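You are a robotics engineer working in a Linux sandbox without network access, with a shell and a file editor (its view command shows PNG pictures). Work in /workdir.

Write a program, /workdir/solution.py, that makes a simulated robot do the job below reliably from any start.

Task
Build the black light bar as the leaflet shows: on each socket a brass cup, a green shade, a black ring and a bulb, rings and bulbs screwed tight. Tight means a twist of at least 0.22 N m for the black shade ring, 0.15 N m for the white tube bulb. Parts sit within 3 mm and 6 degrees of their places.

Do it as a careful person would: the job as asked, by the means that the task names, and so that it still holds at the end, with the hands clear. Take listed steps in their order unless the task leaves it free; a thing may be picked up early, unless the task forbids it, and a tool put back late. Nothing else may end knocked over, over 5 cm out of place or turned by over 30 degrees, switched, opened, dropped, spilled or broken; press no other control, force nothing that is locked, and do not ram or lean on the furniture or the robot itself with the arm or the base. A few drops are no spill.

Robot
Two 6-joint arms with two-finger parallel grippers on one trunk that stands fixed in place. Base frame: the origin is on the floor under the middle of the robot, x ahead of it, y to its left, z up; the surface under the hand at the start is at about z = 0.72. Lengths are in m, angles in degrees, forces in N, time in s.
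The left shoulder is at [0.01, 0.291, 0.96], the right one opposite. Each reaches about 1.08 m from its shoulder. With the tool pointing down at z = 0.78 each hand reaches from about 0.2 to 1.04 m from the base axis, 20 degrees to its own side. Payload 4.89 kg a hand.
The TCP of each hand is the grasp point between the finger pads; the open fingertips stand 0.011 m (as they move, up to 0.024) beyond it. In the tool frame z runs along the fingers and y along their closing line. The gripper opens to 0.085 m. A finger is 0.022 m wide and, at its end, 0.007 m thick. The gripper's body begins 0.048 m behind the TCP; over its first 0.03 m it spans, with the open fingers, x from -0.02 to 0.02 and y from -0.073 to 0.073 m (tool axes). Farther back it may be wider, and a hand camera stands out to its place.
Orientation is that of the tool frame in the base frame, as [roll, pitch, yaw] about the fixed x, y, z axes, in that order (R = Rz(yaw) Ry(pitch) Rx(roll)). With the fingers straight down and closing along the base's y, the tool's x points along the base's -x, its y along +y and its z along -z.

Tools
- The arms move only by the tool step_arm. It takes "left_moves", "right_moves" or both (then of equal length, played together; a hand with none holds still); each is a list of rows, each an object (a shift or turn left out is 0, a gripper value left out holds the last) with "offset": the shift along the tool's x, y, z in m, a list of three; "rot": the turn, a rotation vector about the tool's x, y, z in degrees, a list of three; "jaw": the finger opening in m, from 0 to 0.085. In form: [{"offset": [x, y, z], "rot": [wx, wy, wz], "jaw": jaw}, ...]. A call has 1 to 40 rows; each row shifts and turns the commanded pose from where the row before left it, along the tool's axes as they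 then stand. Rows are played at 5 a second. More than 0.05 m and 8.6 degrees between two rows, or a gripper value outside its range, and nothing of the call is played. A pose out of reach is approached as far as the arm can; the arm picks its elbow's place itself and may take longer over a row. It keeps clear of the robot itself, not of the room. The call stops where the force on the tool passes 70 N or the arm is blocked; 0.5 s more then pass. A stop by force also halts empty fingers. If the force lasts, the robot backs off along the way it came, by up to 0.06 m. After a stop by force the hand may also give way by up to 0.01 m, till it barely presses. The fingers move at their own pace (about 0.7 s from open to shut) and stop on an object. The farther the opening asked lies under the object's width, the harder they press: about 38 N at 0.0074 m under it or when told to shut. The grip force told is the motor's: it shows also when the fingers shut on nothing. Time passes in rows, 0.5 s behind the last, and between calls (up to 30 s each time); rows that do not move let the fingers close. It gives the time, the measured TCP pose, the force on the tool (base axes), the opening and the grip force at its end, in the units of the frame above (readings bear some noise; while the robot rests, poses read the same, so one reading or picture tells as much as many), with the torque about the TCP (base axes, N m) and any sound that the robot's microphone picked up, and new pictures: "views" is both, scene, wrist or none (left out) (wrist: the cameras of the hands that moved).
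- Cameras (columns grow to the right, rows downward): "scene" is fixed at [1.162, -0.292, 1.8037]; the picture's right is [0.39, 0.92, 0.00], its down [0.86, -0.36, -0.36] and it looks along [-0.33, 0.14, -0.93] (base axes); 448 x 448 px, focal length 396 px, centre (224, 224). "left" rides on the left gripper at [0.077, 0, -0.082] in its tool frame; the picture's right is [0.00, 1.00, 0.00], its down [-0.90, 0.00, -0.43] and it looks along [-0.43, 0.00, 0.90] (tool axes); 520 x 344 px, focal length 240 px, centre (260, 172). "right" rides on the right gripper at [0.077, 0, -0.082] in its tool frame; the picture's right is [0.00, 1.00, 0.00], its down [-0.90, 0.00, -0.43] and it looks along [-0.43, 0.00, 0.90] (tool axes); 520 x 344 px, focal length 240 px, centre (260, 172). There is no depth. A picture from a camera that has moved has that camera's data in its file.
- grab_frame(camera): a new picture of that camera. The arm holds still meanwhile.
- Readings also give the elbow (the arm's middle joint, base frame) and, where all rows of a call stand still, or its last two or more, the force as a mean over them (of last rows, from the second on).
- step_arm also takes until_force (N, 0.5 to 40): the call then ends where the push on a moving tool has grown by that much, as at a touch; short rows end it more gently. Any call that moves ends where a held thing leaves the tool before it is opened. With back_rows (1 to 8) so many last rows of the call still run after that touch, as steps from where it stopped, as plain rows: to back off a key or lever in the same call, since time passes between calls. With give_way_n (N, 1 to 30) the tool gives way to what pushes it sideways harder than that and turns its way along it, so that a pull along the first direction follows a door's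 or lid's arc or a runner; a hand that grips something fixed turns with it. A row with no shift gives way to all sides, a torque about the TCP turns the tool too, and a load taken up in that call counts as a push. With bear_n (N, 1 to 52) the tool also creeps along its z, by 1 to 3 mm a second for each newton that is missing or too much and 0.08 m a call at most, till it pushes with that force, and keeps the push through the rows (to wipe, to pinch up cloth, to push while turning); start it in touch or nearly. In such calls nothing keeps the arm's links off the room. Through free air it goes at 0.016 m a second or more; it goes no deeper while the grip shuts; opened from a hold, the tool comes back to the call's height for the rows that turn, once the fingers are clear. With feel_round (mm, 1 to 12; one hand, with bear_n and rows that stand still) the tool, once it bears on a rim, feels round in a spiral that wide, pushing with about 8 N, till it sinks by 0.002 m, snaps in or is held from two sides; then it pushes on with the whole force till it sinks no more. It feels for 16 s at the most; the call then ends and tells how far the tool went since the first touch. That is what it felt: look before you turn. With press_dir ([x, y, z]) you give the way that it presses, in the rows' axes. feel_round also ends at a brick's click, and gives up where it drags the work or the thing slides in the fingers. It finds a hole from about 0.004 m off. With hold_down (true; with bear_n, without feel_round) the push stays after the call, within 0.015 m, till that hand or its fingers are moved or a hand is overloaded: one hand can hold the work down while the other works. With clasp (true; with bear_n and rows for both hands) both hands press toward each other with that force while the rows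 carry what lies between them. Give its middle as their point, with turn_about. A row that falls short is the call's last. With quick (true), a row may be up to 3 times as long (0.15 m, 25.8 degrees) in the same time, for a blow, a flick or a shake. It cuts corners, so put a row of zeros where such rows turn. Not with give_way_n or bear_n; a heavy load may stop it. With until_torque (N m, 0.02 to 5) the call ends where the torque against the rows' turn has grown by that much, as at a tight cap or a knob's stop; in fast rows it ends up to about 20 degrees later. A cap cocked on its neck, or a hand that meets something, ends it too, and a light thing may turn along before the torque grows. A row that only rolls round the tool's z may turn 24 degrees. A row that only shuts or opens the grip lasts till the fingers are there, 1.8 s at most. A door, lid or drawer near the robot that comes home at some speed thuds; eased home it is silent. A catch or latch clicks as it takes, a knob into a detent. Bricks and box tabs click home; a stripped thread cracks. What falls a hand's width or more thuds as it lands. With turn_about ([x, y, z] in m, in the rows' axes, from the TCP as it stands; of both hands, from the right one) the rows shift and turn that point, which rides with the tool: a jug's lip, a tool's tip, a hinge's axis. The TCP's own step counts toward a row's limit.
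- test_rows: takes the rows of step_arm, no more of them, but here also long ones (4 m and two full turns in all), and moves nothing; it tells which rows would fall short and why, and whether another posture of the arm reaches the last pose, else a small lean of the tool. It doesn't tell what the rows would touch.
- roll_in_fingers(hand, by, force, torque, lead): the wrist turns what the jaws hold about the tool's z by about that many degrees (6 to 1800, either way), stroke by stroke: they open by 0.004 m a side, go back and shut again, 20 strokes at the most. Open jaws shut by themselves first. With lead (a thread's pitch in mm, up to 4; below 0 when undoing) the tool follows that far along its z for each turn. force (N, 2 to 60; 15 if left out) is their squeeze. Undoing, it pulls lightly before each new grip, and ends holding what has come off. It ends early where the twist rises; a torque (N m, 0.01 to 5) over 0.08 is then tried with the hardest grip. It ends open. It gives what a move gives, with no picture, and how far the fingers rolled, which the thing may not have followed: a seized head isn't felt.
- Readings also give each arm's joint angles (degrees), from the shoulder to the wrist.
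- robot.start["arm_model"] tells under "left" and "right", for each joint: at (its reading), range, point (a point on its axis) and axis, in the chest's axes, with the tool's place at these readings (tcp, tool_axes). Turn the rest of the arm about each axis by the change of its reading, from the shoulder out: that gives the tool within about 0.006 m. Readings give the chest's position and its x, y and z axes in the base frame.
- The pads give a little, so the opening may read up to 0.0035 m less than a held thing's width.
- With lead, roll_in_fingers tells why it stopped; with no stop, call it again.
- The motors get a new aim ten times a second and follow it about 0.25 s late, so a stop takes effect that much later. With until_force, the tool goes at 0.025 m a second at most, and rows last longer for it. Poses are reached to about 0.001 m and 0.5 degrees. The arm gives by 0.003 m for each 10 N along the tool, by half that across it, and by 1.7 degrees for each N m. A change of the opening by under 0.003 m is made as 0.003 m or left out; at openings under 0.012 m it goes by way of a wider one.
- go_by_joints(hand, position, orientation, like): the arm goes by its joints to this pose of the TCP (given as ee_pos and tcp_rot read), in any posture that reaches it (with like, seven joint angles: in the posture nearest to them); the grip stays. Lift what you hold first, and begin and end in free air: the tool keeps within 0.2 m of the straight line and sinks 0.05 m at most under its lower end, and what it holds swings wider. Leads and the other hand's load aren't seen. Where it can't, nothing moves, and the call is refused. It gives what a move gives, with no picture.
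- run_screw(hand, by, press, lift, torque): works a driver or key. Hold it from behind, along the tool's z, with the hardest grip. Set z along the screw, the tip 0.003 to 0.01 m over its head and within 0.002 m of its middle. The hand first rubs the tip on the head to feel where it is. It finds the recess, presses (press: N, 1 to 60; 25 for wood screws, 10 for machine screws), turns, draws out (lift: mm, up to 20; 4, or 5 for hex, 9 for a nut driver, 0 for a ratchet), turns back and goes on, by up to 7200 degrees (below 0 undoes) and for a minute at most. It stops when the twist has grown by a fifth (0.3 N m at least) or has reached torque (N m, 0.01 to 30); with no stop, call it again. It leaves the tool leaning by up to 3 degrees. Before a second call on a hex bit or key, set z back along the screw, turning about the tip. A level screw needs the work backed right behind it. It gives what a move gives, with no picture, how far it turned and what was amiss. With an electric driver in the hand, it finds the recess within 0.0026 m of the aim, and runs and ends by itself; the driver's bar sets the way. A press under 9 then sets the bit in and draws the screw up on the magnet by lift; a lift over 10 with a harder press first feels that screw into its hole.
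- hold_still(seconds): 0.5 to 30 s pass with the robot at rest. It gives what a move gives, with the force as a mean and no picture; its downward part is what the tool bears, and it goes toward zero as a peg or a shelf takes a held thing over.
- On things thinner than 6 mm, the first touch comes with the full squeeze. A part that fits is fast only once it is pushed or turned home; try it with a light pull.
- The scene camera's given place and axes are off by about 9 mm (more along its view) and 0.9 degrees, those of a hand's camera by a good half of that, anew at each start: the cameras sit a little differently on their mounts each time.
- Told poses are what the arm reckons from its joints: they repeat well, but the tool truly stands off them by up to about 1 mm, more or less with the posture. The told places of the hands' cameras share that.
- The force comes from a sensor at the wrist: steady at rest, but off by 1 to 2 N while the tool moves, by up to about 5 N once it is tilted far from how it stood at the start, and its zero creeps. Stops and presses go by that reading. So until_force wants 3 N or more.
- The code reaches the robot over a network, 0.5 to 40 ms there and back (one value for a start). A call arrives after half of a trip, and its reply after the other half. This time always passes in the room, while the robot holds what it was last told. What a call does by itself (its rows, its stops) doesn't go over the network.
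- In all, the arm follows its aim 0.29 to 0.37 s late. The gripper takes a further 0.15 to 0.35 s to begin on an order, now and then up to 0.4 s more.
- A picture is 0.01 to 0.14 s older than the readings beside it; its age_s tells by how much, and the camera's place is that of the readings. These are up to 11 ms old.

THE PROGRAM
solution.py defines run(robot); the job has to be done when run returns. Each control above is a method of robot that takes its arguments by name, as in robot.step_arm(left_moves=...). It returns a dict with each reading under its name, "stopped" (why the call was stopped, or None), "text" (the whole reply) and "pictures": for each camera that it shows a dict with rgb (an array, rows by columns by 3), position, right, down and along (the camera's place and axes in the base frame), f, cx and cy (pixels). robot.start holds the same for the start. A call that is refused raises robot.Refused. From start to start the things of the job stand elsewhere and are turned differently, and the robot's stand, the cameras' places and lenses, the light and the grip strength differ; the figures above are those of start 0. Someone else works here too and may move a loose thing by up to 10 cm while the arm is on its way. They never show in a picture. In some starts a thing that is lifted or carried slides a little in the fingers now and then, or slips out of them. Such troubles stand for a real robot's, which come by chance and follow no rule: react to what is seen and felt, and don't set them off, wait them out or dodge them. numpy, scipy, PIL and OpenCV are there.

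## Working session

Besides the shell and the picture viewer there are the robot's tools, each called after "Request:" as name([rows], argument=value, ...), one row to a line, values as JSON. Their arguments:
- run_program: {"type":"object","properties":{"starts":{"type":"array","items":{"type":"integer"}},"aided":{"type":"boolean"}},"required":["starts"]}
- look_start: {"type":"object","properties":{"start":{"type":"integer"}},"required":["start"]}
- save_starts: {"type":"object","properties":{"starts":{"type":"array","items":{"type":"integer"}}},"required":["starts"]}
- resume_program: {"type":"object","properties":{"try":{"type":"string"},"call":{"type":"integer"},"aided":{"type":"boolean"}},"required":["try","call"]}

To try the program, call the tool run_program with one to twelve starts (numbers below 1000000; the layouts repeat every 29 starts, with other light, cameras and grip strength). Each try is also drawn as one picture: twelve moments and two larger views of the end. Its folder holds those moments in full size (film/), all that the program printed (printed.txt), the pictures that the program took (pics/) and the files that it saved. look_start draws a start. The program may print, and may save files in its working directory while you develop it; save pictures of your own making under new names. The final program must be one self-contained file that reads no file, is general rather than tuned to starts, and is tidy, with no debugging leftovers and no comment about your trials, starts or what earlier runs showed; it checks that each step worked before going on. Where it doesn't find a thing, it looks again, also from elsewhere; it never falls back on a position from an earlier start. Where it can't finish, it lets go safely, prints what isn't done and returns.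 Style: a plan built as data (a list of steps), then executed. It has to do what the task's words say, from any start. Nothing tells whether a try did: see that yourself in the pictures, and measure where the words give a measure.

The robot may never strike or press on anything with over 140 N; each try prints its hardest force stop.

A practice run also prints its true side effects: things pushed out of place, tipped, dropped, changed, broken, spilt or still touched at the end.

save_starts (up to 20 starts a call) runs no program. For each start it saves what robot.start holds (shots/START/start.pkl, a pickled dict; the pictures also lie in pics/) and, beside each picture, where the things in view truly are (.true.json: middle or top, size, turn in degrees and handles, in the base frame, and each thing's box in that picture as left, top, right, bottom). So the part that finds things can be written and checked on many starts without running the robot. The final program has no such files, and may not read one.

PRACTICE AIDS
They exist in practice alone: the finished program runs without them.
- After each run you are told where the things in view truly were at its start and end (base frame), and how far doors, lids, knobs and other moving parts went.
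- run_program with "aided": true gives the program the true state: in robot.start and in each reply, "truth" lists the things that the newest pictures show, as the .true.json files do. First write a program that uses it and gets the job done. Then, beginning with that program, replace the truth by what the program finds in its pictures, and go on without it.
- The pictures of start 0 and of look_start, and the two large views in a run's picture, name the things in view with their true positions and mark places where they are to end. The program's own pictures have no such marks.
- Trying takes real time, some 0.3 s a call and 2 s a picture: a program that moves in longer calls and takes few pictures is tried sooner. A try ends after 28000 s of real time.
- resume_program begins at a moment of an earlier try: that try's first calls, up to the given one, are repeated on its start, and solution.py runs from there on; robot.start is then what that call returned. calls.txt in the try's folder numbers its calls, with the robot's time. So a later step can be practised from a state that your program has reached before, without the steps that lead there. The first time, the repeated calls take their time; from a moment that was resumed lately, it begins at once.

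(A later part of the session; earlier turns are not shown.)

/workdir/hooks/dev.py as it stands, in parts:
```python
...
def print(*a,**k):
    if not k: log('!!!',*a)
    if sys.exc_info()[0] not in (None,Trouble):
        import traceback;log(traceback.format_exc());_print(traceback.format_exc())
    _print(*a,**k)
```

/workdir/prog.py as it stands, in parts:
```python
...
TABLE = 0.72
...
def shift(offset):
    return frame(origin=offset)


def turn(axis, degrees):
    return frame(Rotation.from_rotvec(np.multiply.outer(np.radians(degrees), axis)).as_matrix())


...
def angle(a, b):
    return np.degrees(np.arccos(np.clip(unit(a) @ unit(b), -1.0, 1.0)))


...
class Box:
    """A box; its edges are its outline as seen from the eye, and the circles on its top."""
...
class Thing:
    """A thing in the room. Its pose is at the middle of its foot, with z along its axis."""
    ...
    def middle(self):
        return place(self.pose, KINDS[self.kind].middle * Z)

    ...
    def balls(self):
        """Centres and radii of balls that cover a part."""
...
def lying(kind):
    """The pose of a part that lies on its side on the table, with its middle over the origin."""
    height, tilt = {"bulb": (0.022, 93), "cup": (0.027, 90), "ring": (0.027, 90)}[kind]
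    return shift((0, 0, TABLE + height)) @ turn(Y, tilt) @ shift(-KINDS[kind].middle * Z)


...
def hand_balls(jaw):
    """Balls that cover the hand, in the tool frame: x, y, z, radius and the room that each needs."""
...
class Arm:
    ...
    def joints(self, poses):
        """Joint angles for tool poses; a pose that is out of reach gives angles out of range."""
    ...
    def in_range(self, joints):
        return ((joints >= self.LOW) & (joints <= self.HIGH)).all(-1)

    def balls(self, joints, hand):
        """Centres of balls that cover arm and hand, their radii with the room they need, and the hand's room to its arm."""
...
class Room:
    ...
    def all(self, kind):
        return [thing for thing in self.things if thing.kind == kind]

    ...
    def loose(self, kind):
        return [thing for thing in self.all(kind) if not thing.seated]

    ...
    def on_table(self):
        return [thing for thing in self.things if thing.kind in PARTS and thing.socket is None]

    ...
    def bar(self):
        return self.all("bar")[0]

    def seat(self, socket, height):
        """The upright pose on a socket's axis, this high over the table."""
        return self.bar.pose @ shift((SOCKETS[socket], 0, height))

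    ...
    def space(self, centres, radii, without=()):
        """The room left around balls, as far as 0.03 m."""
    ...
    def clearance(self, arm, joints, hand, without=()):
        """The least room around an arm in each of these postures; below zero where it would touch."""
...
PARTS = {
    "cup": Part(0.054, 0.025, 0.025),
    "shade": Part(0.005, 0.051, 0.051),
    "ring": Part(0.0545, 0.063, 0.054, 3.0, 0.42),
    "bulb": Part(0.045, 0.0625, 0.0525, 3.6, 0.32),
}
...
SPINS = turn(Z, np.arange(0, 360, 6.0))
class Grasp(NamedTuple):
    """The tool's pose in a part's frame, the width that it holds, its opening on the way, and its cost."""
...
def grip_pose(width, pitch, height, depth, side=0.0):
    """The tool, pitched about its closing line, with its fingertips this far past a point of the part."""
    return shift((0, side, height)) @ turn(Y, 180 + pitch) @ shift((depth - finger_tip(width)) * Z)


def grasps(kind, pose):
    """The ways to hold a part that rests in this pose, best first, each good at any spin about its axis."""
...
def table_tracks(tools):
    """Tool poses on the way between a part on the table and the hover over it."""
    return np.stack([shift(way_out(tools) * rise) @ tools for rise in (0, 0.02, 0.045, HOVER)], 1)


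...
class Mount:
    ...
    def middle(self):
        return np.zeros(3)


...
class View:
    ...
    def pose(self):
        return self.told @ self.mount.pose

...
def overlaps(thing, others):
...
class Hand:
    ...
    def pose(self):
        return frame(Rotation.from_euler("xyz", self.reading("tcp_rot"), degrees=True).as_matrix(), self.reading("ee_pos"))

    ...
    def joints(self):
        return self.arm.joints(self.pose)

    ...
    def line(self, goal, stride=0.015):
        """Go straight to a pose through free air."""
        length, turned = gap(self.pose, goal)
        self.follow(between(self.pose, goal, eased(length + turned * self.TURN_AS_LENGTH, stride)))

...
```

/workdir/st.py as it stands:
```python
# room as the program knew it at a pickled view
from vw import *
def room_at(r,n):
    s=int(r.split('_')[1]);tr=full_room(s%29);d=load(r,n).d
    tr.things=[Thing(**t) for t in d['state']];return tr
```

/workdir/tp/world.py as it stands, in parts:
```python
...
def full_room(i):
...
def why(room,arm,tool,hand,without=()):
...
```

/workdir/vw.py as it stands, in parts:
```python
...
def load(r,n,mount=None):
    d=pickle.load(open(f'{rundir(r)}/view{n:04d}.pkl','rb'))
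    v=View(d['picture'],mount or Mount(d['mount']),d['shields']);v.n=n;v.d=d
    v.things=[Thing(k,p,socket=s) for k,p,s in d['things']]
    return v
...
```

```bash
cd /workdir; grep -n "stock\|early\|move \|bar \[\|!!!" runs/039_start300/log.txt | cut -c1-420 | head -24; for s in 297 305 310; do n=$(grep -n "found 40" runs/039_start$s/log.txt | head -1 | cut -d: -f1); sed -n $((n-3)),$((n+6))p runs/039_start$s/log.txt | cut -c1-400; done
```

```text
6:[22 57s/315]    bar [ 0.9001 -0.1116  0.757 ] 5
10:[54 187s/478]    bar [ 0.8997 -0.1105  0.7567] 19
13:[54 187s/499]    stock bar(0.900,-0.111)0.78 leaflet(0.517,-0.108)0.79 block(0.829,0.189)0.82 shade(0.759,0.049)0.73 shade(0.738,-0.269)0.70 shade(0.712,-0.123)0.69 bulb(0.703,0.244)0.89 bulb(1.007,0.032)0.84 bulb(0.932,0.273)0.79 cup(0.728,-0.388)0.71 cup(0.973,-0.544)0.69 cup(0.817,-0.528)0.70 ring(1.004,-0.110)0.77 ring(0.563,-0.496)0.78 ring(0.951,-0.396)0.75
16:[54 187s/504]   move cup [ 0.7283 -0.3876  0.733 ] right cost 0.2 pitch 0 open 0.070 socket 2
26:[69 245s/531]   move cup [ 0.8168 -0.5276  0.733 ] right cost 2.0 pitch 28 open 0.070 socket 1
35:[85 291s/554]   move cup [ 0.9733 -0.5435  0.733 ] right cost 2.9 pitch 28 open 0.070 socket 0
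44:[101 337s/576] move the parts that the shades would shut in
45:[101 337s/612]   early bulb [1.0068 0.0322 0.742 ] left cost 6.3 [0.6192 0.1933 0.7551]
50:[114 394s/644]   move shade [0.7588 0.0486 0.742 ] right cost 0.0 pitch 0 open 0.021 socket 2
59:[130 446s/670]   move shade [ 0.7402 -0.268   0.7419] right cost 0.0 pitch 0 open 0.021 socket 1
69:[146 485s/692]   move shade [ 0.7143 -0.1213  0.742 ] left cost 0.0 pitch 0 open 0.021 socket 0
78:[162 534s/721]   move ring [ 0.951  -0.3955  0.728 ] right cost 1.0 pitch 7 open 0.070 socket 2
92:[188 689s/812]   move ring [ 0.5628 -0.4957  0.728 ] right cost 1.2 pitch 14 open 0.070 socket 1
106:[210 833s/897] !!! Trouble with 'put on the third ring': no ring can be reached.
108:[232 896s/923]    stock bar(0.898,-0.111)0.65 leaflet(0.517,-0.109)0.79 block(0.829,0.189)0.85 bulb(0.703,0.244)0.89 bulb(0.627,0.167)0.88 bulb(0.931,0.273)0.81 ring(1.009,-0.110)0.64
110:[232 896s/925] !!! Trouble with 'put on the third ring': no ring can be reached.
112:[252 952s/946]    stock bar(0.899,-0.111)0.68 leaflet(0.517,-0.108)0.81 block(0.829,0.189)0.83 bulb(0.702,0.245)0.83 bulb(0.627,0.166)0.87 bulb(0.932,0.273)0.80 ring(1.009,-0.110)0.65
114:[252 952s/949] !!! Trouble with 'put on the third ring': no ring can be reached.
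116:[272 1007s/972]    stock bar(0.898,-0.111)0.61 leaflet(0.517,-0.108)0.80 block(0.829,0.189)0.83 bulb(0.702,0.244)0.87 bulb(0.627,0.166)0.80 bulb(0.932,0.273)0.81 ring(1.009,-0.111)0.70
118:[272 1007s/975] !!! Trouble with 'put on the third ring': no ring can be reached.
120:[292 1063s/1001]    stock bar(0.898,-0.111)0.67 leaflet(0.517,-0.109)0.83 block(0.829,0.189)0.82 bulb(0.703,0.244)0.88 bulb(0.627,0.166)0.88 bulb(0.932,0.273)0.81 ring(1.009,-0.110)0.39
122:[292 1063s/1004] !!! Trouble with 'put on the third ring': no ring can be reached.
124:[312 1122s/1029]    stock bar(0.899,-0.111)0.68 leaflet(0.517,-0.108)0.84 block(0.829,0.189)0.84 bulb(0.702,0.245)0.87 bulb(0.627,0.166)0.85 bulb(0.932,0.273)0.82 ring(1.010,-0.110)0.62
126:[312 1122s/1031] !!! Trouble with 'put on the third ring': no ring can be reached.
[50 178s/529]   move cup [ 0.8392 -0.3775  0.733 ] right cost 0.2 pitch 0 open 0.070 socket 2
[53 202s/536]     refit 1 cup True 0.89 [ 0.8386 -0.3778  0.733 ] [-0.4 -0.8  0. ] tilt 0/0
[53 202s/536]     refit 1 ring True 0.80 [ 0.9254 -0.42    0.728 ] [-0.6  0.   0. ] tilt 0/0
[57 213s/540] !!! Trouble with 'put on the first cup': the fingers found 40 mm where the cup should be.
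[79 275s/563]     bar 0.89 [ 0.9001 -0.1102  0.7566] -90.00
[79 275s/576]     refit 8 cup False 0.05 [ 0.8386 -0.3778  0.733 ] [ 45.6 -45.8   0. ] tilt 0/0
[79 275s/592]    stock bar(0.900,-0.110)0.89 leaflet(0.516,-0.094)0.85 block(0.830,0.190)0.89 shade(0.750,-0.165)0.82 shade(0.729,0.030)0.77 shade(0.698,-0.388)0.72 bulb(0.830,0.191)0.92 bulb(1.004,-0.029)0.84 bulb(0.902,0.319)0.80 cup(0.565,-0.515)0.83 cup(1.025,-0.541)0.81 ring(0.929,-0.520)0.79 ring(0.925,-0.415)0.56 ring(0.680,-0.535)0.79 cup(0.793,-0.332)0.75
[79 275s/592]    table [-0.5   0.18] [-0.8   0.48] [(0.9, 0.1), (1.07, 0.3), (-1.13, 2.0)] phantoms []
[79 275s/596]   move cup [ 0.7931 -0.3323  0.733 ] right cost 0.2 pitch 0 open 0.070 socket 2
[83 294s/602]     refit 1 shade True 0.94 [ 0.6979 -0.388   0.742 ] [-0.1 -1.  -0. ] tilt 0/0
[70 263s/489]   move cup [ 0.9524 -0.2958  0.733 ] right cost 0.4 pitch 7 open 0.070 socket 1
[73 276s/493]     refit 1 cup True 0.88 [ 0.9522 -0.2954  0.733 ] [ 0.2 -0.4  0. ] tilt 0/0
[73 276s/493]     refit 1 ring True 0.78 [ 0.9526 -0.4223  0.728 ] [ 0.6 -0.3  0. ] tilt 0/0
[77 287s/496] !!! Trouble with 'put on the second cup': the fingers found 40 mm where the cup should be.
[99 351s/521]     bar 0.77 [ 0.8508 -0.111   0.7569] 90.10
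[99 351s/527]     refit 8 cup False 0.03 [ 0.9522 -0.2954  0.733 ] [ -1.8 -84.4   0. ] tilt 0/0
[99 351s/540]    stock bar(0.851,-0.111)0.77 leaflet(0.491,-0.120)0.74 block(0.780,0.189)0.78 shade(0.713,-0.106)0.80 shade(0.681,-0.261)0.74 shade(0.719,0.056)0.69 bulb(0.972,0.219)0.68 bulb(0.573,0.170)0.71 bulb(0.769,0.311)0.75 cup(0.818,-0.428)0.73 ring(0.952,-0.423)0.81 ring(0.891,-0.539)0.68 ring(0.765,-0.520)0.77 cup(0.955,-0.211)0.79
[99 351s/540]    table [-0.18  0.5 ] [-0.48  0.8 ] [(-1.13, 2.0), (0.9, 0.1), (1.07, 0.3)] phantoms []
[99 351s/541]   move cup [ 0.8183 -0.4279  0.733 ] right cost 0.4 pitch 7 open 0.070 socket 1
[103 370s/547]     refit 1 cup True 0.89 [ 0.8179 -0.4273  0.733 ] [ 0.9 -0.3  0. ] tilt 0/0
[70 255s/643]   move cup [ 0.8506 -0.3963  0.733 ] right cost 0.4 pitch 7 open 0.070 socket 1
[73 261s/646]     refit 1 cup True 0.81 [ 0.8506 -0.3966  0.733 ] [ 0.6 -0.6  0. ] tilt 0/0
[73 261s/646]     refit 1 ring True 0.88 [ 0.8199 -0.4776  0.728 ] [ 0.9 -0.6 -0. ] tilt 0/0
[77 272s/649] !!! Trouble with 'put on the second cup': the fingers found 40 mm where the cup should be.
[99 336s/673]     bar 0.75 [ 0.8997 -0.111   0.7567] 90.04
[99 336s/679]     refit 8 cup False 0.09 [ 0.8506 -0.3966  0.733 ] [ 43.6 -46.6   0. ] tilt 0/0
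[99 336s/695]    stock bar(0.900,-0.111)0.75 leaflet(0.538,-0.165)0.81 block(0.829,0.190)0.86 shade(0.736,0.056)0.73 shade(0.756,-0.111)0.70 shade(0.765,-0.253)0.69 bulb(0.944,0.272)0.85 bulb(1.000,0.176)0.75 bulb(0.792,0.281)0.84 cup(1.008,-0.382)0.76 ring(0.976,-0.504)0.74 ring(0.672,-0.487)0.70 ring(0.818,-0.478)0.76 cup(0.809,-0.351)0.64
[99 336s/695]    table [-0.18  0.5 ] [-0.48  0.8 ] [(-1.13, 2.0), (0.9, 0.1), (1.07, 0.3)] phantoms []
[99 336s/696]   move cup [ 0.8095 -0.3506  0.733 ] right cost 0.5 pitch 7 open 0.070 socket 1
[103 358s/703]     refit 1 ring True 0.88 [ 0.8196 -0.4769  0.728 ] [ 0.6  0.1 -0. ] tilt 0/0
```

View /workdir/runs/039_start300/film.png

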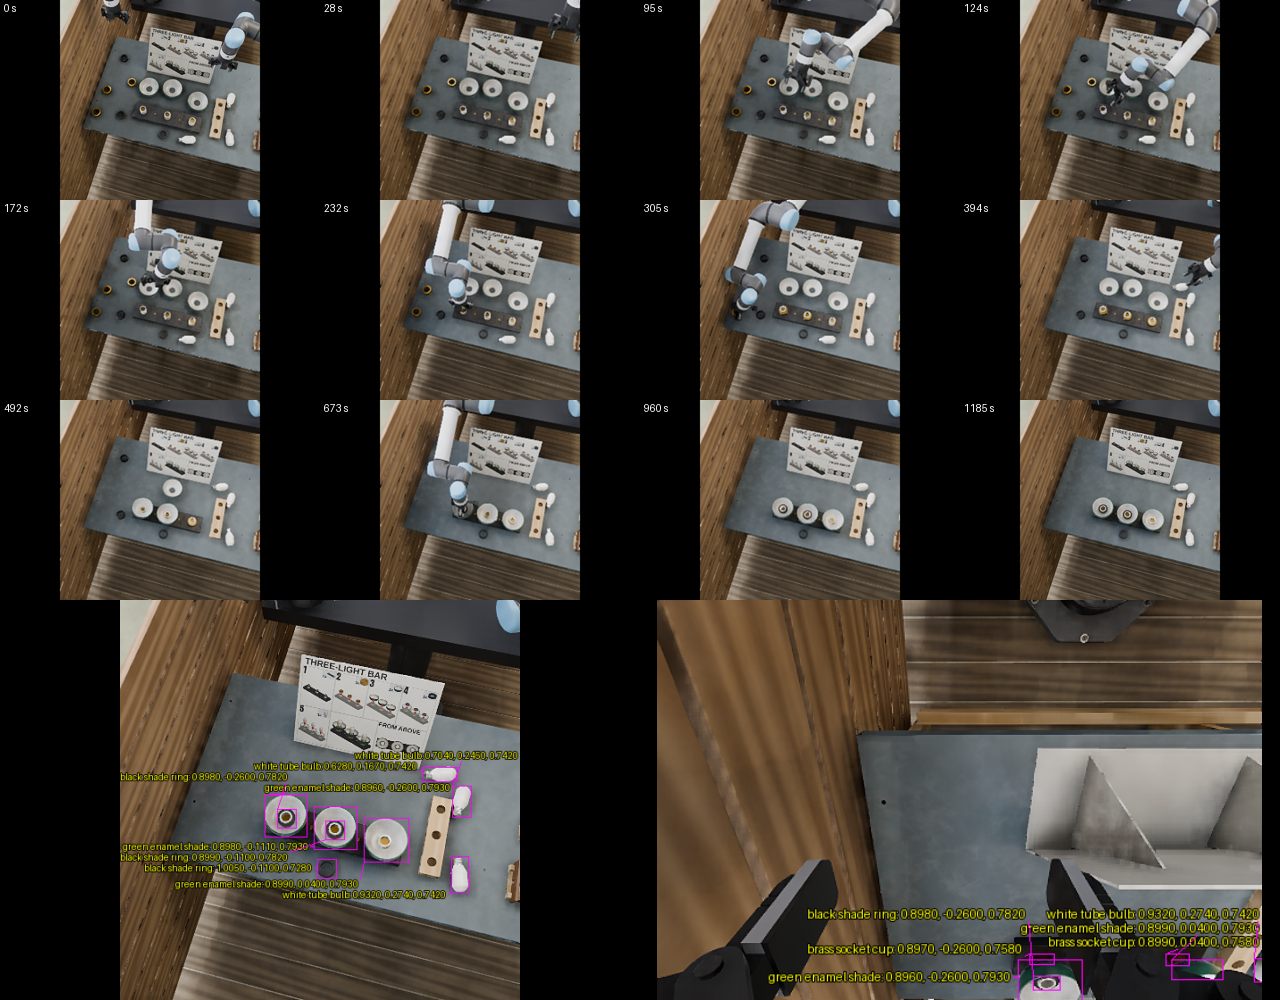

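```bash
cd /workdir && cat marg.py; cat > m2.py <<'E'
from st import *
r=sys.argv[1];n=int(sys.argv[2])
room=room_at(r,n)
ring=max(room.loose('ring'),key=lambda t:t.middle[0]);print(ring.middle,[ (a.base) for a in room.arms])
res=[]
for arm in room.arms:
  for g in grasps('ring',ring.pose):
    tools=ring.pose@SPINS@g.pose;hand=hand_balls(g.opening)
    tr=table_tracks(tools);q=arm.joints(tr);ok=arm.in_range(q).all((-1))
    for i in np.flatnonzero(ok):
        c=room.clearance(arm,q[i],hand,(ring,))
        res.append((c.min(),arm,g,tr[i],c))
res.sort(key=lambda x:-x[0])
for c,arm,g,tr,cs in res[:14]:
    print(f'{c*1000:.1f}',arm.side,f'pitch {angle(tr[0][:3,2],-Z):.0f} az {np.degrees(np.arctan2(tr[0][1,2],tr[0][0,2])):.0f} camup {tr[0][2,0]>0} open {g.opening:.3f}',(cs*1000).round(1),why(room,arm,tr[cs.argmin()],hand_balls(g.opening),(ring,)))
E
ls runs/039_start300/view01[01]*; OMP_NUM_THREADS=1 python3 m2.py 39_300 114 2>&1 | tail -20; python3 -c "
from prog import *
np.set_printoptions(precision=4,suppress=True)
print([(i,tuple(map(float,np.round(b,3)))) for i,b in enumerate(hand_balls(.07)) if b[1]>=0])"
```

```text
from world import *
import sys
def best(room,b,gs,spins=SPINS):
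    out=(-1,None)
    for arm in room.arms:
        for g in gs:
            tools=b.pose@spins@g.pose
            ok=(tools[:,2,2]<-.5)&(np.abs(tools[:,2,1])<.62)
            if not ok.any(): continue
            tr=table_tracks(tools[ok]);q=arm.joints(tr);inr=arm.in_range(q).all(-1)
            if not inr.any(): continue
            q=q[inr];c,r,own=arm.balls(q,hand_balls(g.opening))
            # ignore the fingertips' nearness to the table when positive
            sp=room.space(c,r,(b,));tb=c[...,2]-TABLE-r;sp=np.where((np.abs(sp-tb)<1e-9)&(tb>0)&(r<.02),.03,sp)
            cl=np.minimum(sp.min(-1),own);k=cl.min(1).argmax();st=cl[k].argmin()
            if cl[k].min()>out[0]: out=(cl[k].min(),f'{arm.side} g{g.cost:.1f} pitch {angle(tr[inr][k,st][:3,2],-Z):.0f} st{st} '+why(room,arm,tr[inr][k,st],hand_balls(g.opening),(b,)))
            if out[0]>.006: return out
    return out
if __name__=='__main__':
  for i in map(int,sys.argv[1:]):
    room=full_room(i)
    for stage in ('start','cups','shades'):
        if stage!='start':
            k=stage[:-1]
            for s,t in enumerate(room.all(k)): t.pose=room.seat(s,PARTS[k].home);t.socket=s
        for b in room.on_table():
            if b.kind=='shade': continue
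            c,w=best(room,b,grasps(b.kind,b.pose))
            if c<.004: print(i,stage,b.kind,b.middle.round(3),f'{c*1000:.1f}',w,flush=True)
runs/039_start300/view0101.pkl
runs/039_start300/view0105.pkl
runs/039_start300/view0118.pkl
Traceback (most recent call last):
  File "/workdir/m2.py", line 3, in <module>
    room=room_at(r,n)
  File "/workdir/st.py", line 4, in room_at
    s=int(r.split('_')[1]);tr=full_room(s%29);d=load(r,n).d
                                                ~~~~^^^^^
  File "/workdir/vw.py", line 8, in load
    d=pickle.load(open(f'{rundir(r)}/view{n:04d}.pkl','rb'))
                  ~~~~^^^^^^^^^^^^^^^^^^^^^^^^^^^^^^^^^^^^^
FileNotFoundError: [Errno 2] No such file or directory: '/workdir/runs/039_start300/view0114.pkl'
[(0, (-0.008, 0.039, 0.013, 0.004, 0.001)), (1, (-0.008, 0.039, 0.005, 0.004, 0.001)), (2, (0.0, 0.039, 0.013, 0.004, 0.001)), (3, (0.0, 0.039, 0.005, 0.004, 0.001)), (4, (0.008, 0.039, 0.013, 0.004, 0.001)), (5, (0.008, 0.039, 0.005, 0.004, 0.001)), (6, (-0.005, 0.042, -0.003, 0.008, 0.002)), (7, (0.005, 0.042, -0.003, 0.008, 0.002)), (8, (0.0, 0.046, -0.017, 0.013, 0.002)), (9, (0.0, 0.05, -0.034, 0.018, 0.001)), (10, (0.0, 0.05, -0.064, 0.021, 0.005)), (11, (0.0, 0.02, -0.069, 0.021, 0.002)), (12, (0.0, 0.038, -0.088, 0.026, 0.006)), (26, (0.0, 0.0, -0.105, 0.042, 0.008)), (27, (0.0, 0.0, -0.135, 0.042, 0.008)), (28, (0.0, 0.0, -0.17, 0.042, 0.008)), (29, (0.0, 0.0, -0.205, 0.042, 0.008)), (30, (-0.04, 0.0, -0.098, 0.026, 0.004)), (31, (-0.035, 0.0, -0.125, 0.026, 0.004)), (32, (0.077, 0.0, -0.092, 0.028, 0.006)), (33, (0.05, 0.0, -0.11, 0.018, 0.006))]
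```

```bash
cd /workdir && OMP_NUM_THREADS=1 python3 m2.py 39_300 118 2>&1 | tail -20; OMP_NUM_THREADS=1 python3 m2.py 39_300 53 2>&1 | tail -15 | head -6; python3 - <<'E'
import pickle
d=pickle.load(open('/workdir/shots/10/start.pkl','rb'));print(d['arm_model']['right']['range'])
E
```

```text
[ 1.0042 -0.1102  0.728 ] [array([0.06  , 0.4199, 0.9599]), array([ 0.06  , -0.4201,  0.9599])]
-3.2 right pitch 35 az 30 camup False open 0.070 [-3.2  7.4 18.7 30. ] [  7.  75.  43. 151.  77. -19.] bar:12:-3.2 cup:32:1.4 leaflet:-17:2.3
-3.2 right pitch 35 az 30 camup True open 0.070 [-3.2 10.5 30.  30. ] [  7.  75.  43. 151.  77. 161.] bar:25:-3.2 leaflet:-17:2.3 table:0:5.8
-3.2 right pitch 35 az 30 camup False open 0.062 [-3.2  7.4 18.7 30. ] [  7.  75.  43. 151.  77. -19.] bar:12:-3.2 cup:32:1.4 leaflet:-17:2.3
-3.2 right pitch 35 az 36 camup False open 0.062 [-3.2  7.6 26.7 30. ] [  6.  75.  42. 148.  73. -25.] bar:12:-3.2 leaflet:-17:-1.1 table:4:4.0
-3.2 right pitch 35 az 30 camup True open 0.062 [-3.2 10.5 30.  30. ] [  7.  75.  43. 151.  77. 161.] bar:25:-3.2 leaflet:-17:2.3 table:0:4.0
-3.2 right pitch 35 az 36 camup True open 0.062 [-3.2  7.6 26.7 30. ] [  6.  75.  42. 148.  73. 155.] bar:25:-3.2 leaflet:-17:-1.1 table:0:4.0
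-3.5 right pitch 35 az 36 camup False open 0.070 [-3.5  7.3 26.7 30. ] [  6.  75.  42. 148.  73. -25.] bar:10:-3.5 leaflet:-17:-1.1 cup:10:5.3
-3.5 right pitch 35 az 36 camup True open 0.070 [-3.5  7.3 26.7 30. ] [  6.  75.  42. 148.  73. 155.] bar:23:-3.5 leaflet:-17:-1.1 cup:23:5.3
-4.3 right pitch 35 az 24 camup True open 0.070 [-4.3  8.  29.8 30. ] [  8.  74.  44. 152.  81. 167.] bar:30:-4.3 leaflet:-17:4.4 table:0:5.8
-4.3 right pitch 35 az 24 camup True open 0.062 [-4.3  8.  29.8 30. ] [  8.  74.  44. 152.  81. 167.] bar:30:-4.3 table:0:4.0 leaflet:-17:4.4
-6.0 right pitch 35 az 42 camup True open 0.062 [-6.   5.9 21.6 30. ] [  5.  76.  40. 145.  70. 149.] leaflet:-17:-6.0 bar:23:-5.4 table:0:4.0
-6.0 right pitch 35 az 42 camup False open 0.062 [-6.   5.9 21.6 30. ] [  5.  76.  40. 145.  70. -31.] leaflet:-17:-6.0 bar:10:-5.4 table:4:4.0
-6.4 right pitch 35 az 42 camup False open 0.070 [-6.4  5.3 21.6 30. ] [  5.  76.  40. 145.  70. -31.] bar:10:-6.4 leaflet:-17:-6.0 cup:10:4.0
-6.4 right pitch 35 az 42 camup True open 0.070 [-6.4  5.3 21.6 30. ] [  5.  76.  40. 145.  70. 149.] bar:23:-6.4 leaflet:-17:-6.0 cup:23:4.0
Traceback (most recent call last):
  File "/workdir/m2.py", line 3, in <module>
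    room=room_at(r,n)
  File "/workdir/st.py", line 4, in room_at
    s=int(r.split('_')[1]);tr=full_room(s%29);d=load(r,n).d
                                                ~~~~^^^^^
[[-170.0, 170.0], [-95.0, 112.0], [0.0, 0.0], [2.0, 164.0], [-66.0, 273.0], [-170.0, 170.0], [-175.0, 175.0]]
```

```bash
cd /workdir && cat > m3.py <<'E'
from st import *
from marg import best
room=room_at('39_300',118)
ring=max(room.loose('ring'),key=lambda t:t.middle[0])
def fam(pitches,dx=0,tips=.0032,side=0,width=.0545,depth=.0075,op=.0155):
    gs=[]
    for p in pitches:
        lean=np.radians(abs(p))
        for s in {side,-side}:
            pose=grip_pose(width,p,tips+depth*np.cos(lean)+.011*np.sin(lean),depth,s)@shift((dx*np.sign(p),0,0))
            gs.append(Grasp(pose,width,width+op,0))
    return gs
def full(room,b,gs):
    out=(-1,None)
    for arm in room.arms:
        for g in gs:
            tools=b.pose@SPINS@g.pose;tr=table_tracks(tools);q=arm.joints(tr);inr=arm.in_range(q).all(-1)
            if not inr.any(): continue
            q=q[inr];c,r,own=arm.balls(q,hand_balls(g.opening))
            sp=room.space(c,r,(b,));tb=c[...,2]-TABLE-r;sp=np.where((np.abs(sp-tb)<1e-9)&(tb>0)&(r<.02),.03,sp)
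            cl=np.minimum(sp.min(-1),own);k=cl.min(1).argmax();st=cl[k].argmin()
            if cl[k].min()>out[0]: t=tr[inr][k,st];out=(round(cl[k].min()*1000,1)/1000,f'{arm.side} pitch {angle(t[:3,2],-Z):.0f} az {np.degrees(np.arctan2(t[1,2],t[0,2])):.0f} st{st} '+why(room,arm,t,hand_balls(g.opening),(b,)))
    return out
if __name__=='__main__':
  P=[s*p for p in range(21,57,3) for s in (1,-1)]
  print('fine',full(room,ring,fam(P)))
  for dx in (-.006,.006): print('dx',dx,full(room,ring,fam(P,dx)))
  print('high',full(room,ring,fam(P,tips=.007,depth=.004)))
  print('wall',full(room,ring,fam(P,side=.0215,width=.0115,op=.01)))
  print('wall shallow',full(room,ring,fam(P,side=.0215,width=.0115,op=.01,tips=.006,depth=.004)))
E
OMP_NUM_THREADS=1 python3 m3.py
```

```text
fine (np.float64(0.0002), 'right pitch 33 az 30 st0 [  7.  75.  41. 147.  78. -19.] bar:12:0.2 leaflet:-17:0.5 cup:32:2.0')
dx -0.006 (np.float64(-0.0008), 'right pitch 30 az 30 st0 [  7.  75.  40. 143.  79. -20.] bar:12:-0.8 leaflet:-17:0.9 table:4:2.9')
dx 0.006 (np.float64(-0.0006), 'right pitch 36 az 30 st0 [  7.  75.  42. 151.  77. 161.] leaflet:-17:-0.6 bar:25:0.9 table:0:9.3')
high (np.float64(0.0022), 'right pitch 33 az 30 st0 [  7.  74.  42. 147.  78. -19.] bar:12:2.2 cup:32:4.4 leaflet:-17:5.3')
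wall (np.float64(0.0035), 'right pitch 36 az 24 st0 [  7.  74.  45. 153.  80. 166.] table:0:2.7 bar:25:3.5 leaflet:-17:6.1')
wall shallow (np.float64(0.0076), 'right pitch 33 az 24 st0 [  7.  74.  43. 148.  81. -15.] table:4:5.5 leaflet:-17:7.6 bar:32:8.8')
```

```bash
cd /workdir && OMP_NUM_THREADS=1 python3 - <<'E'
from world import *
import matplotlib
E
OMP_NUM_THREADS=1 python3 - <<'E'
from world import *
im=np.full((800,1300,3),255,np.uint8)
col={'cup':(0,160,220),'ring':(0,0,0),'bulb':(200,0,0),'shade':(0,160,0),'leaflet':(0,0,255),'block':(120,120,120)}
P=lambda p:(int(650+p[1]*1200),int(550+p[0]*1200))
for i in range(29):
    r=full_room(i);b=r.bar.middle
    print(i,b[:2].round(2),(r.all('leaflet')[0].middle-b)[:2].round(3),r.arms[1].base.round(3),[(t.kind[0],*map(float,(t.middle-b)[:2].round(3))) for t in r.on_table() if t.middle[0]-b[0]>.06])
    for t in r.things:
        if t.kind in col:
            cv2.circle(im,P(t.middle-b),5,col[t.kind],-1)
            if t.kind=='bulb': cv2.line(im,P(t.pose[:3,3]-b),P(t.middle-b),col['bulb'],1)
cv2.rectangle(im,P((-.05,-.21)),P((.05,.21)),(0,0,0),1)
cv2.imwrite('v/a.png',im)
E
```

```text
0 [ 0.9  -0.11] [-0.354  0.048] [ 0.06 -0.42  0.96] [('b', 0.111, 0.071), ('r', 0.078, -0.303), ('b', 0.076, 0.427)]
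1 [ 0.85 -0.21] [-0.354  0.056] [ 0.06 -0.42  0.96] [('c', 0.104, -0.057), ('r', 0.075, -0.317), ('b', 0.115, 0.128), ('r', 0.1, -0.192)]
2 [ 0.8  -0.11] [-0.371 -0.002] [ 0.06 -0.42  0.96] [('c', 0.111, -0.025), ('b', 0.114, 0.306)]
3 [ 0.85 -0.11] [-0.382 -0.043] [ 0.06 -0.42  0.96] [('r', 0.068, -0.395), ('b', 0.073, 0.404)]
4 [ 0.85 -0.16] [-0.376 -0.008] [ 0.06 -0.42  0.96] [('c', 0.113, -0.243), ('b', 0.124, 0.231)]
5 [ 0.8  -0.11] [-0.344 -0.077] [ 0.06 -0.42  0.96] [('c', 0.112, -0.292), ('c', 0.112, -0.393), ('r', 0.112, -0.187), ('b', 0.064, 0.409)]
6 [0.5  0.11] [ 0.37  -0.067] [ 0.06 -0.42  0.96] [('c', 0.079, 0.34), ('s', 0.16, 0.162), ('s', 0.191, 0.018), ('s', 0.157, -0.141), ('r', 0.081, 0.432), ('r', 0.312, 0.247), ('r', 0.28, 0.335)]
7 [ 0.9  -0.11] [-0.382  0.016] [ 0.06 -0.42  0.96] [('c', 0.125, -0.43), ('b', 0.103, 0.081)]
8 [ 0.9  -0.11] [-0.343  0.016] [ 0.06 -0.42  0.96] [('c', 0.069, -0.306), ('c', 0.107, -0.061), ('r', 0.103, -0.179)]
9 [ 0.85 -0.11] [-0.378 -0.013] [ 0.06 -0.42  0.96] [('c', 0.108, -0.107), ('b', 0.098, 0.373)]
10 [ 0.9  -0.11] [-0.381  0.003] [ 0.06 -0.42  0.96] [('c', 0.072, -0.432), ('b', 0.107, 0.143), ('r', 0.105, -0.0)]
11 [0.5  0.11] [0.368 0.021] [ 0.06 -0.42  0.96] [('s', 0.174, 0.155), ('s', 0.143, -0.001), ('c', 0.142, 0.341), ('s', 0.145, -0.164), ('r', 0.243, 0.326), ('b', 0.209, -0.366), ('b', 0.167, -0.287)]
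12 [0.5  0.11] [0.363 0.014] [ 0.06 -0.42  0.96] [('c', 0.117, 0.424), ('s', 0.176, 0.143), ('s', 0.174, -0.013), ('s', 0.143, -0.155), ('r', 0.221, 0.297), ('r', 0.123, 0.273), ('b', 0.293, -0.259)]
13 [ 0.85 -0.21] [-0.371 -0.027] [ 0.06 -0.42  0.96] [('c', 0.106, -0.391), ('c', 0.111, -0.293), ('b', 0.074, 0.404)]
14 [ 0.8  -0.11] [-0.362  0.018] [ 0.06 -0.42  0.96] [('c', 0.078, -0.3), ('b', 0.092, 0.301), ('r', 0.097, -0.08)]
15 [ 0.85 -0.11] [-0.357 -0.009] [ 0.06 -0.42  0.96] [('c', 0.102, -0.185), ('b', 0.122, 0.331), ('r', 0.102, -0.312)]
16 [ 0.8  -0.11] [-0.368 -0.017] [ 0.06 -0.42  0.96] [('c', 0.07, -0.434), ('r', 0.061, -0.272), ('b', 0.11, 0.046)]
17 [ 0.85 -0.11] [-0.358  0.055] [ 0.06 -0.42  0.96] [('c', 0.126, -0.094), ('c', 0.111, -0.249)]
18 [ 0.85 -0.16] [-0.362 -0.082] [ 0.06 -0.42  0.96] [('c', 0.061, -0.434), ('r', 0.121, -0.194)]
19 [0.5  0.11] [0.347 0.031] [ 0.06 -0.42  0.96] [('c', 0.183, 0.331), ('s', 0.155, 0.161), ('c', 0.063, 0.309), ('s', 0.161, -0.006), ('s', 0.146, -0.179), ('b', 0.285, -0.352), ('b', 0.105, -0.427), ('r', 0.344, 0.395)]
20 [ 0.9  -0.11] [-0.36  -0.053] [ 0.06 -0.42  0.96] [('c', 0.108, -0.271), ('b', 0.101, 0.285), ('r', 0.077, -0.394)]
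21 [ 0.8  -0.11] [-0.37   0.004] [ 0.06 -0.42  0.96] [('b', 0.097, 0.292), ('r', 0.088, -0.38), ('b', 0.109, 0.156)]
22 [ 0.9  -0.21] [-0.376 -0.005] [ 0.06 -0.42  0.96] [('c', 0.107, -0.177), ('c', 0.079, -0.284), ('r', 0.105, -0.446), ('b', 0.099, 0.013)]
23 [ 0.8  -0.11] [-0.37  -0.097] [ 0.06 -0.42  0.96] [('r', 0.096, -0.287), ('b', 0.089, 0.38), ('r', 0.112, -0.077), ('r', 0.088, -0.448)]
24 [ 0.8  -0.11] [-0.365 -0.112] [ 0.06 -0.42  0.96] [('c', 0.113, -0.072), ('b', 0.076, 0.34), ('r', 0.108, -0.411), ('r', 0.115, -0.33)]
25 [ 0.85 -0.16] [-0.368 -0.046] [ 0.06 -0.42  0.96] [('c', 0.104, -0.15), ('b', 0.096, 0.349), ('r', 0.099, -0.248), ('b', 0.11, 0.151)]
26 [ 0.85 -0.21] [-0.356  0.006] [ 0.06 -0.42  0.96] [('r', 0.115, -0.41), ('b', 0.089, 0.403)]
27 [0.5  0.11] [ 0.372 -0.011] [ 0.06 -0.42  0.96] [('c', 0.166, 0.332), ('s', 0.166, 0.154), ('s', 0.173, -0.001), ('s', 0.185, -0.168), ('r', 0.098, 0.42), ('b', 0.129, -0.374)]
28 [ 0.85 -0.21] [-0.321  0.02 ] [ 0.06 -0.42  0.96] [('c', 0.125, -0.218), ('b', 0.101, 0.04)]Traceback (most recent call last):
  File "<stdin>", line 2, in <module>
ModuleNotFoundError: No module named 'matplotlib'
```

View /workdir/v/a.png

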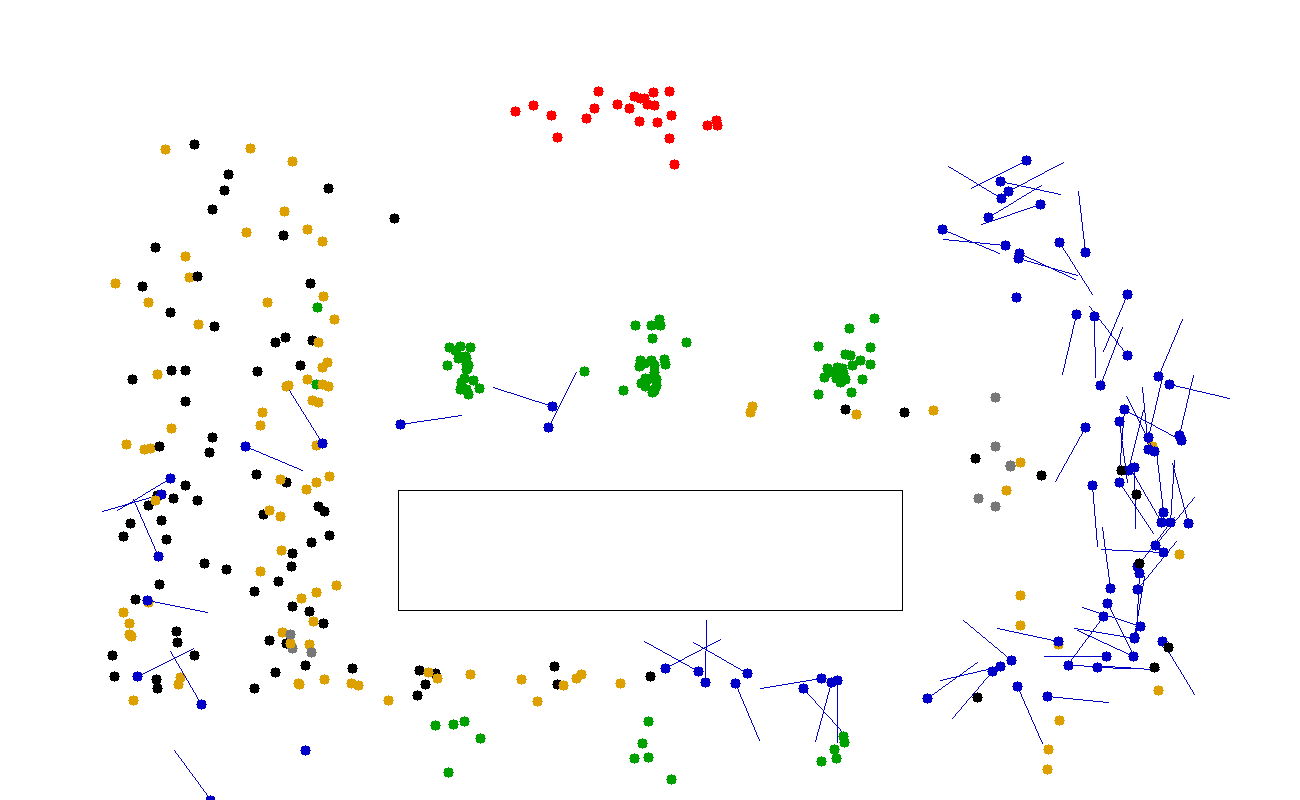

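```bash
cd /workdir && cat > mc.py <<'E'
from world import *
import sys
rng=np.random.default_rng(int(sys.argv[1]))
def full(room,b,gs):
    out=(-1,None)
    for arm in room.arms:
        for g in gs:
            tools=b.pose@SPINS@g.pose
            tools=tools[(tools[:,2,2]<-.5)&(np.abs(tools[:,2,1])<.62)]
            if not len(tools): continue
            tr=table_tracks(tools);q=arm.joints(tr);inr=arm.in_range(q).all(-1)
            if not inr.any(): continue
            q=q[inr];c,r,own=arm.balls(q,hand_balls(g.opening))
            sp=room.space(c,r,(b,));tb=c[...,2]-TABLE-r;sp=np.where((np.abs(sp-tb)<1e-9)&(tb>0)&(r<.02),.03,sp)
            cl=np.minimum(sp.min(-1),own);k=cl.min(1).argmax();st=cl[k].argmin()
            if cl[k].min()>out[0]: out=(cl[k].min(),(arm,tr[inr][k,st],g))
            if out[0]>.008: return out
    return out
def fam(kind,pitches,tips,depth,side=0,width=None,op=.008):
    gs=[];width=width or PARTS[kind].width
    for p in pitches:
        lean=np.radians(abs(p))
        for s in {side,-side}:
            gs.append(Grasp(grip_pose(width,p,tips+depth*np.cos(lean)+.011*np.sin(lean),depth,s),width,width+op,0))
    return gs
P=[s*p for p in range(21,50,3) for s in (1,-1)]
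def scene():
    room=full_room(10);by=rng.choice([-.11,-.11,-.16,-.21])
    bar=Thing('bar',shift((.9,by,TABLE))@turn(Z,90))
    leaf=Thing('leaflet',shift((.9+rng.uniform(-.385,-.335),by+rng.uniform(-.11,.06),TABLE))@turn(Z,rng.uniform(82,98)))
    room.things=[bar,leaf,Thing('block',shift((.83,by+.3,TABLE))@turn(Z,90))];room.bounds=[Box((.5,2,2),bar.pose@shift((-.53-.5,0,0)))]
    return room,by
if __name__=='__main__':
  for it in range(int(sys.argv[2])):
    room,by=scene();kind=('ring','cup','bulb')[it%3]
    if kind=='bulb': pose=shift((.9+rng.uniform(.098,.122),by+rng.uniform(0,.24),0))@turn(Z,rng.uniform(0,360))@lying('bulb')
    else: pose=shift((.9+rng.uniform(.098,.127),by+rng.uniform(-.25,0),TABLE))
    b=Thing(kind,pose)
    if overlaps(b,room.things): continue
    room.things.append(b);res=[]
    for stage in (0,1):
        if stage: room.things+=[Thing('cup',room.seat(s,.025),socket=s) for s in range(3)]
        o=full(room,b,grasps(kind,pose));r=[o[0]]
        if kind!='bulb' and o[0]<.008:
            t=.007 if kind=='ring' else .014
            r+=[full(room,b,fam(kind,P,t,.004))[0],full(room,b,fam(kind,P,t,.004,.0215,.0115,.01))[0]]
        res.append(np.round(np.array(r)*1000,1))
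    if res[1][0]<3: print(kind,by,b.middle[:2].round(3),'leaf',room.things[1].middle[:2].round(2),*res,why(room,o[1][0],o[1][1],hand_balls(o[1][2].opening),(b,)) if o[1] else '',flush=True)
E
(OMP_NUM_THREADS=1 timeout 500 python3 mc.py 1 90 > mc1.txt &  OMP_NUM_THREADS=1 timeout 500 python3 mc.py 2 90 > mc2.txt; wait); sort mc1.txt mc2.txt | cut -c1-200
```

```text
bulb -0.11 [ 1.    -0.049] leaf [ 0.52 -0.05] [-0.8] [-0.8] [  9.  76.  35. 135.  74. 149.] leaflet:-17:-0.8 bar:30:-0.5 table:0:13.8
bulb -0.11 [ 1.001 -0.037] leaf [ 0.55 -0.2 ] [0.2] [0.2] [ 17.  88.  11. 130.  85. 148.] bar:30:0.2 table:0:7.4 cup:30:18.3
bulb -0.11 [ 1.006 -0.066] leaf [ 0.55 -0.21] [-0.7] [-0.7] [ 18.  86.  19. 141.  88.  99.] bar:12:-0.7 table:0:5.4 cup:10:6.0
bulb -0.11 [ 1.012 -0.109] leaf [ 0.56 -0.13] [1.9] [1.9] [  3.  77.  33. 133.  68. -92.] table:4:0.8 leaflet:-17:1.9 bar:9:2.4
bulb -0.11 [ 1.013 -0.041] leaf [ 0.53 -0.15] [0.9] [0.9] [ 14.  80.  28. 136.  76. 167.] bar:30:0.9 table:13:12.6 cup:30:23.1
bulb -0.11 [ 1.013 -0.05 ] leaf [ 0.52 -0.15] [2.] [2.] [ 20.  92.   9. 140.  95. 157.] bar:9:2.0 table:0:3.0 cup:10:4.9
bulb -0.11 [ 1.016 -0.065] leaf [ 0.53 -0.08] [2.4] [2.4] [ 19.  89.  13. 140.  88. 158.] bar:30:2.4 table:0:5.3 cup:10:7.3
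bulb -0.11 [ 1.02  -0.045] leaf [ 0.52 -0.09] [-10.8] [-10.8] [ 12.  78.  39. 158.  85. -69.] bar:9:-10.8 leaflet:-14:-10.4 table:4:-3.9
bulb -0.16 [ 1.    -0.047] leaf [ 0.55 -0.21] [1.4] [1.4] [  9.  74.  44. 150.  72. 164.] leaflet:-14:1.4 bar:30:1.6 cup:22:7.1
bulb -0.16 [ 1.013 -0.069] leaf [ 0.56 -0.14] [-1.1] [-1.1] [ 12.  87.  19. 142.  61. 163.] bar:26:-1.1 cup:30:4.0 table:13:4.5
bulb -0.16 [ 1.014 -0.106] leaf [ 0.55 -0.16] [-2.6] [-2.6] [ 11.  74.  43. 152.  83. -95.] leaflet:-13:-2.6 bar:9:-1.6 table:4:5.9
bulb -0.16 [ 1.017 -0.095] leaf [ 0.55 -0.15] [1.2] [1.2] [  3.  75.  40. 140.  63. 145.] leaflet:-14:1.2 bar:30:2.2 table:0:8.8
bulb -0.21 [ 1.    -0.066] leaf [ 0.52 -0.3 ] [2.8] [2.8] [  9.  73.  42. 145.  83.  93.] bar:21:2.8 table:13:7.1 leaflet:-17:15.2
bulb -0.21 [ 1.003 -0.078] leaf [ 0.56 -0.22] [2.6] [2.6] [  6.  74.  44. 152.  76. -98.] bar:9:2.6 leaflet:-14:3.3 table:4:5.4
bulb -0.21 [ 1.013 -0.024] leaf [ 0.56 -0.23] [-0.8] [-0.8] [  19.   89.   13.  137.   93. -118.] table:13:-0.8 bar:30:-0.6 cup:30:18.6
bulb -0.21 [ 1.015 -0.1  ] leaf [ 0.53 -0.3 ] [1.3] [1.3] [  14.   74.   37.  138.   96. -126.] bar:6:1.3 table:0:9.3 leaflet:-14:9.7
bulb -0.21 [ 1.016 -0.061] leaf [ 0.53 -0.15] [-1.7] [-1.7] [  8.  76.  38. 144.  74. 120.] bar:21:-1.7 leaflet:-17:-1.1 table:13:2.6
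bulb -0.21 [ 1.021 -0.126] leaf [ 0.52 -0.16] [-0.4] [-0.4] [  6.  75.  39. 145.  80. -85.] table:4:-0.4 bar:9:0.4 leaflet:-17:1.0
cup -0.11 [ 1.021 -0.151] leaf [ 0.53 -0.22] [ 2.3 10.7  9.5] [ 2.3 10.7  9.5] [  6.  75.  47. 164.  82. 171.] leaflet:-17:2.3 bar:25:6.3 table:0:7.5
cup -0.11 [ 1.026 -0.124] leaf [ 0.54 -0.08] [-13.3  -2.9   6.2] [-13.3  -4.4   6.2] [  6.  77.  43. 160.  78. 167.] leaflet:-17:-13.3 bar:25:4.8 table:0:7.5
cup -0.11 [ 1.026 -0.166] leaf [ 0.53 -0.17] [ 0.4  7.1 12.6] [ 0.4  7.1 12.6] [  5.  75.  42. 151.  83. 169.] leaflet:-14:0.4 table:0:7.7 bar:30:23.8
ring -0.11 [ 1.001 -0.119] leaf [ 0.52 -0.08] [-2.9  5.7 10.2] [-2.9  5.7 10.2] [  8.  75.  39. 141.  83. -14.] leaflet:-17:-2.9 bar:32:2.8 cup:32:3.3
ring -0.11 [ 1.025 -0.156] leaf [ 0.55 -0.2 ] [-11.1  -5.9   4. ] [-11.1  -5.9   4. ] [  6.  76.  41. 151.  83. 170.] leaflet:-14:-11.1 table:0:5.8 bar:25:20.2
ring -0.11 [ 1.026 -0.204] leaf [ 0.53 -0.08] [-1.8  4.3  8.2] [-1.8  4.3  8.2] [   7.   75.   42.  152.   97. -170.] leaflet:-17:-1.8 table:0:5.8 bar:30:23.4
ring -0.16 [ 1.021 -0.178] leaf [ 0.56 -0.23] [-0.7  4.  11.2] [-0.7  4.  11.2] [  4.  74.  45. 153.  82. 169.] leaflet:-14:-0.7 table:0:5.8 bar:30:7.5
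```

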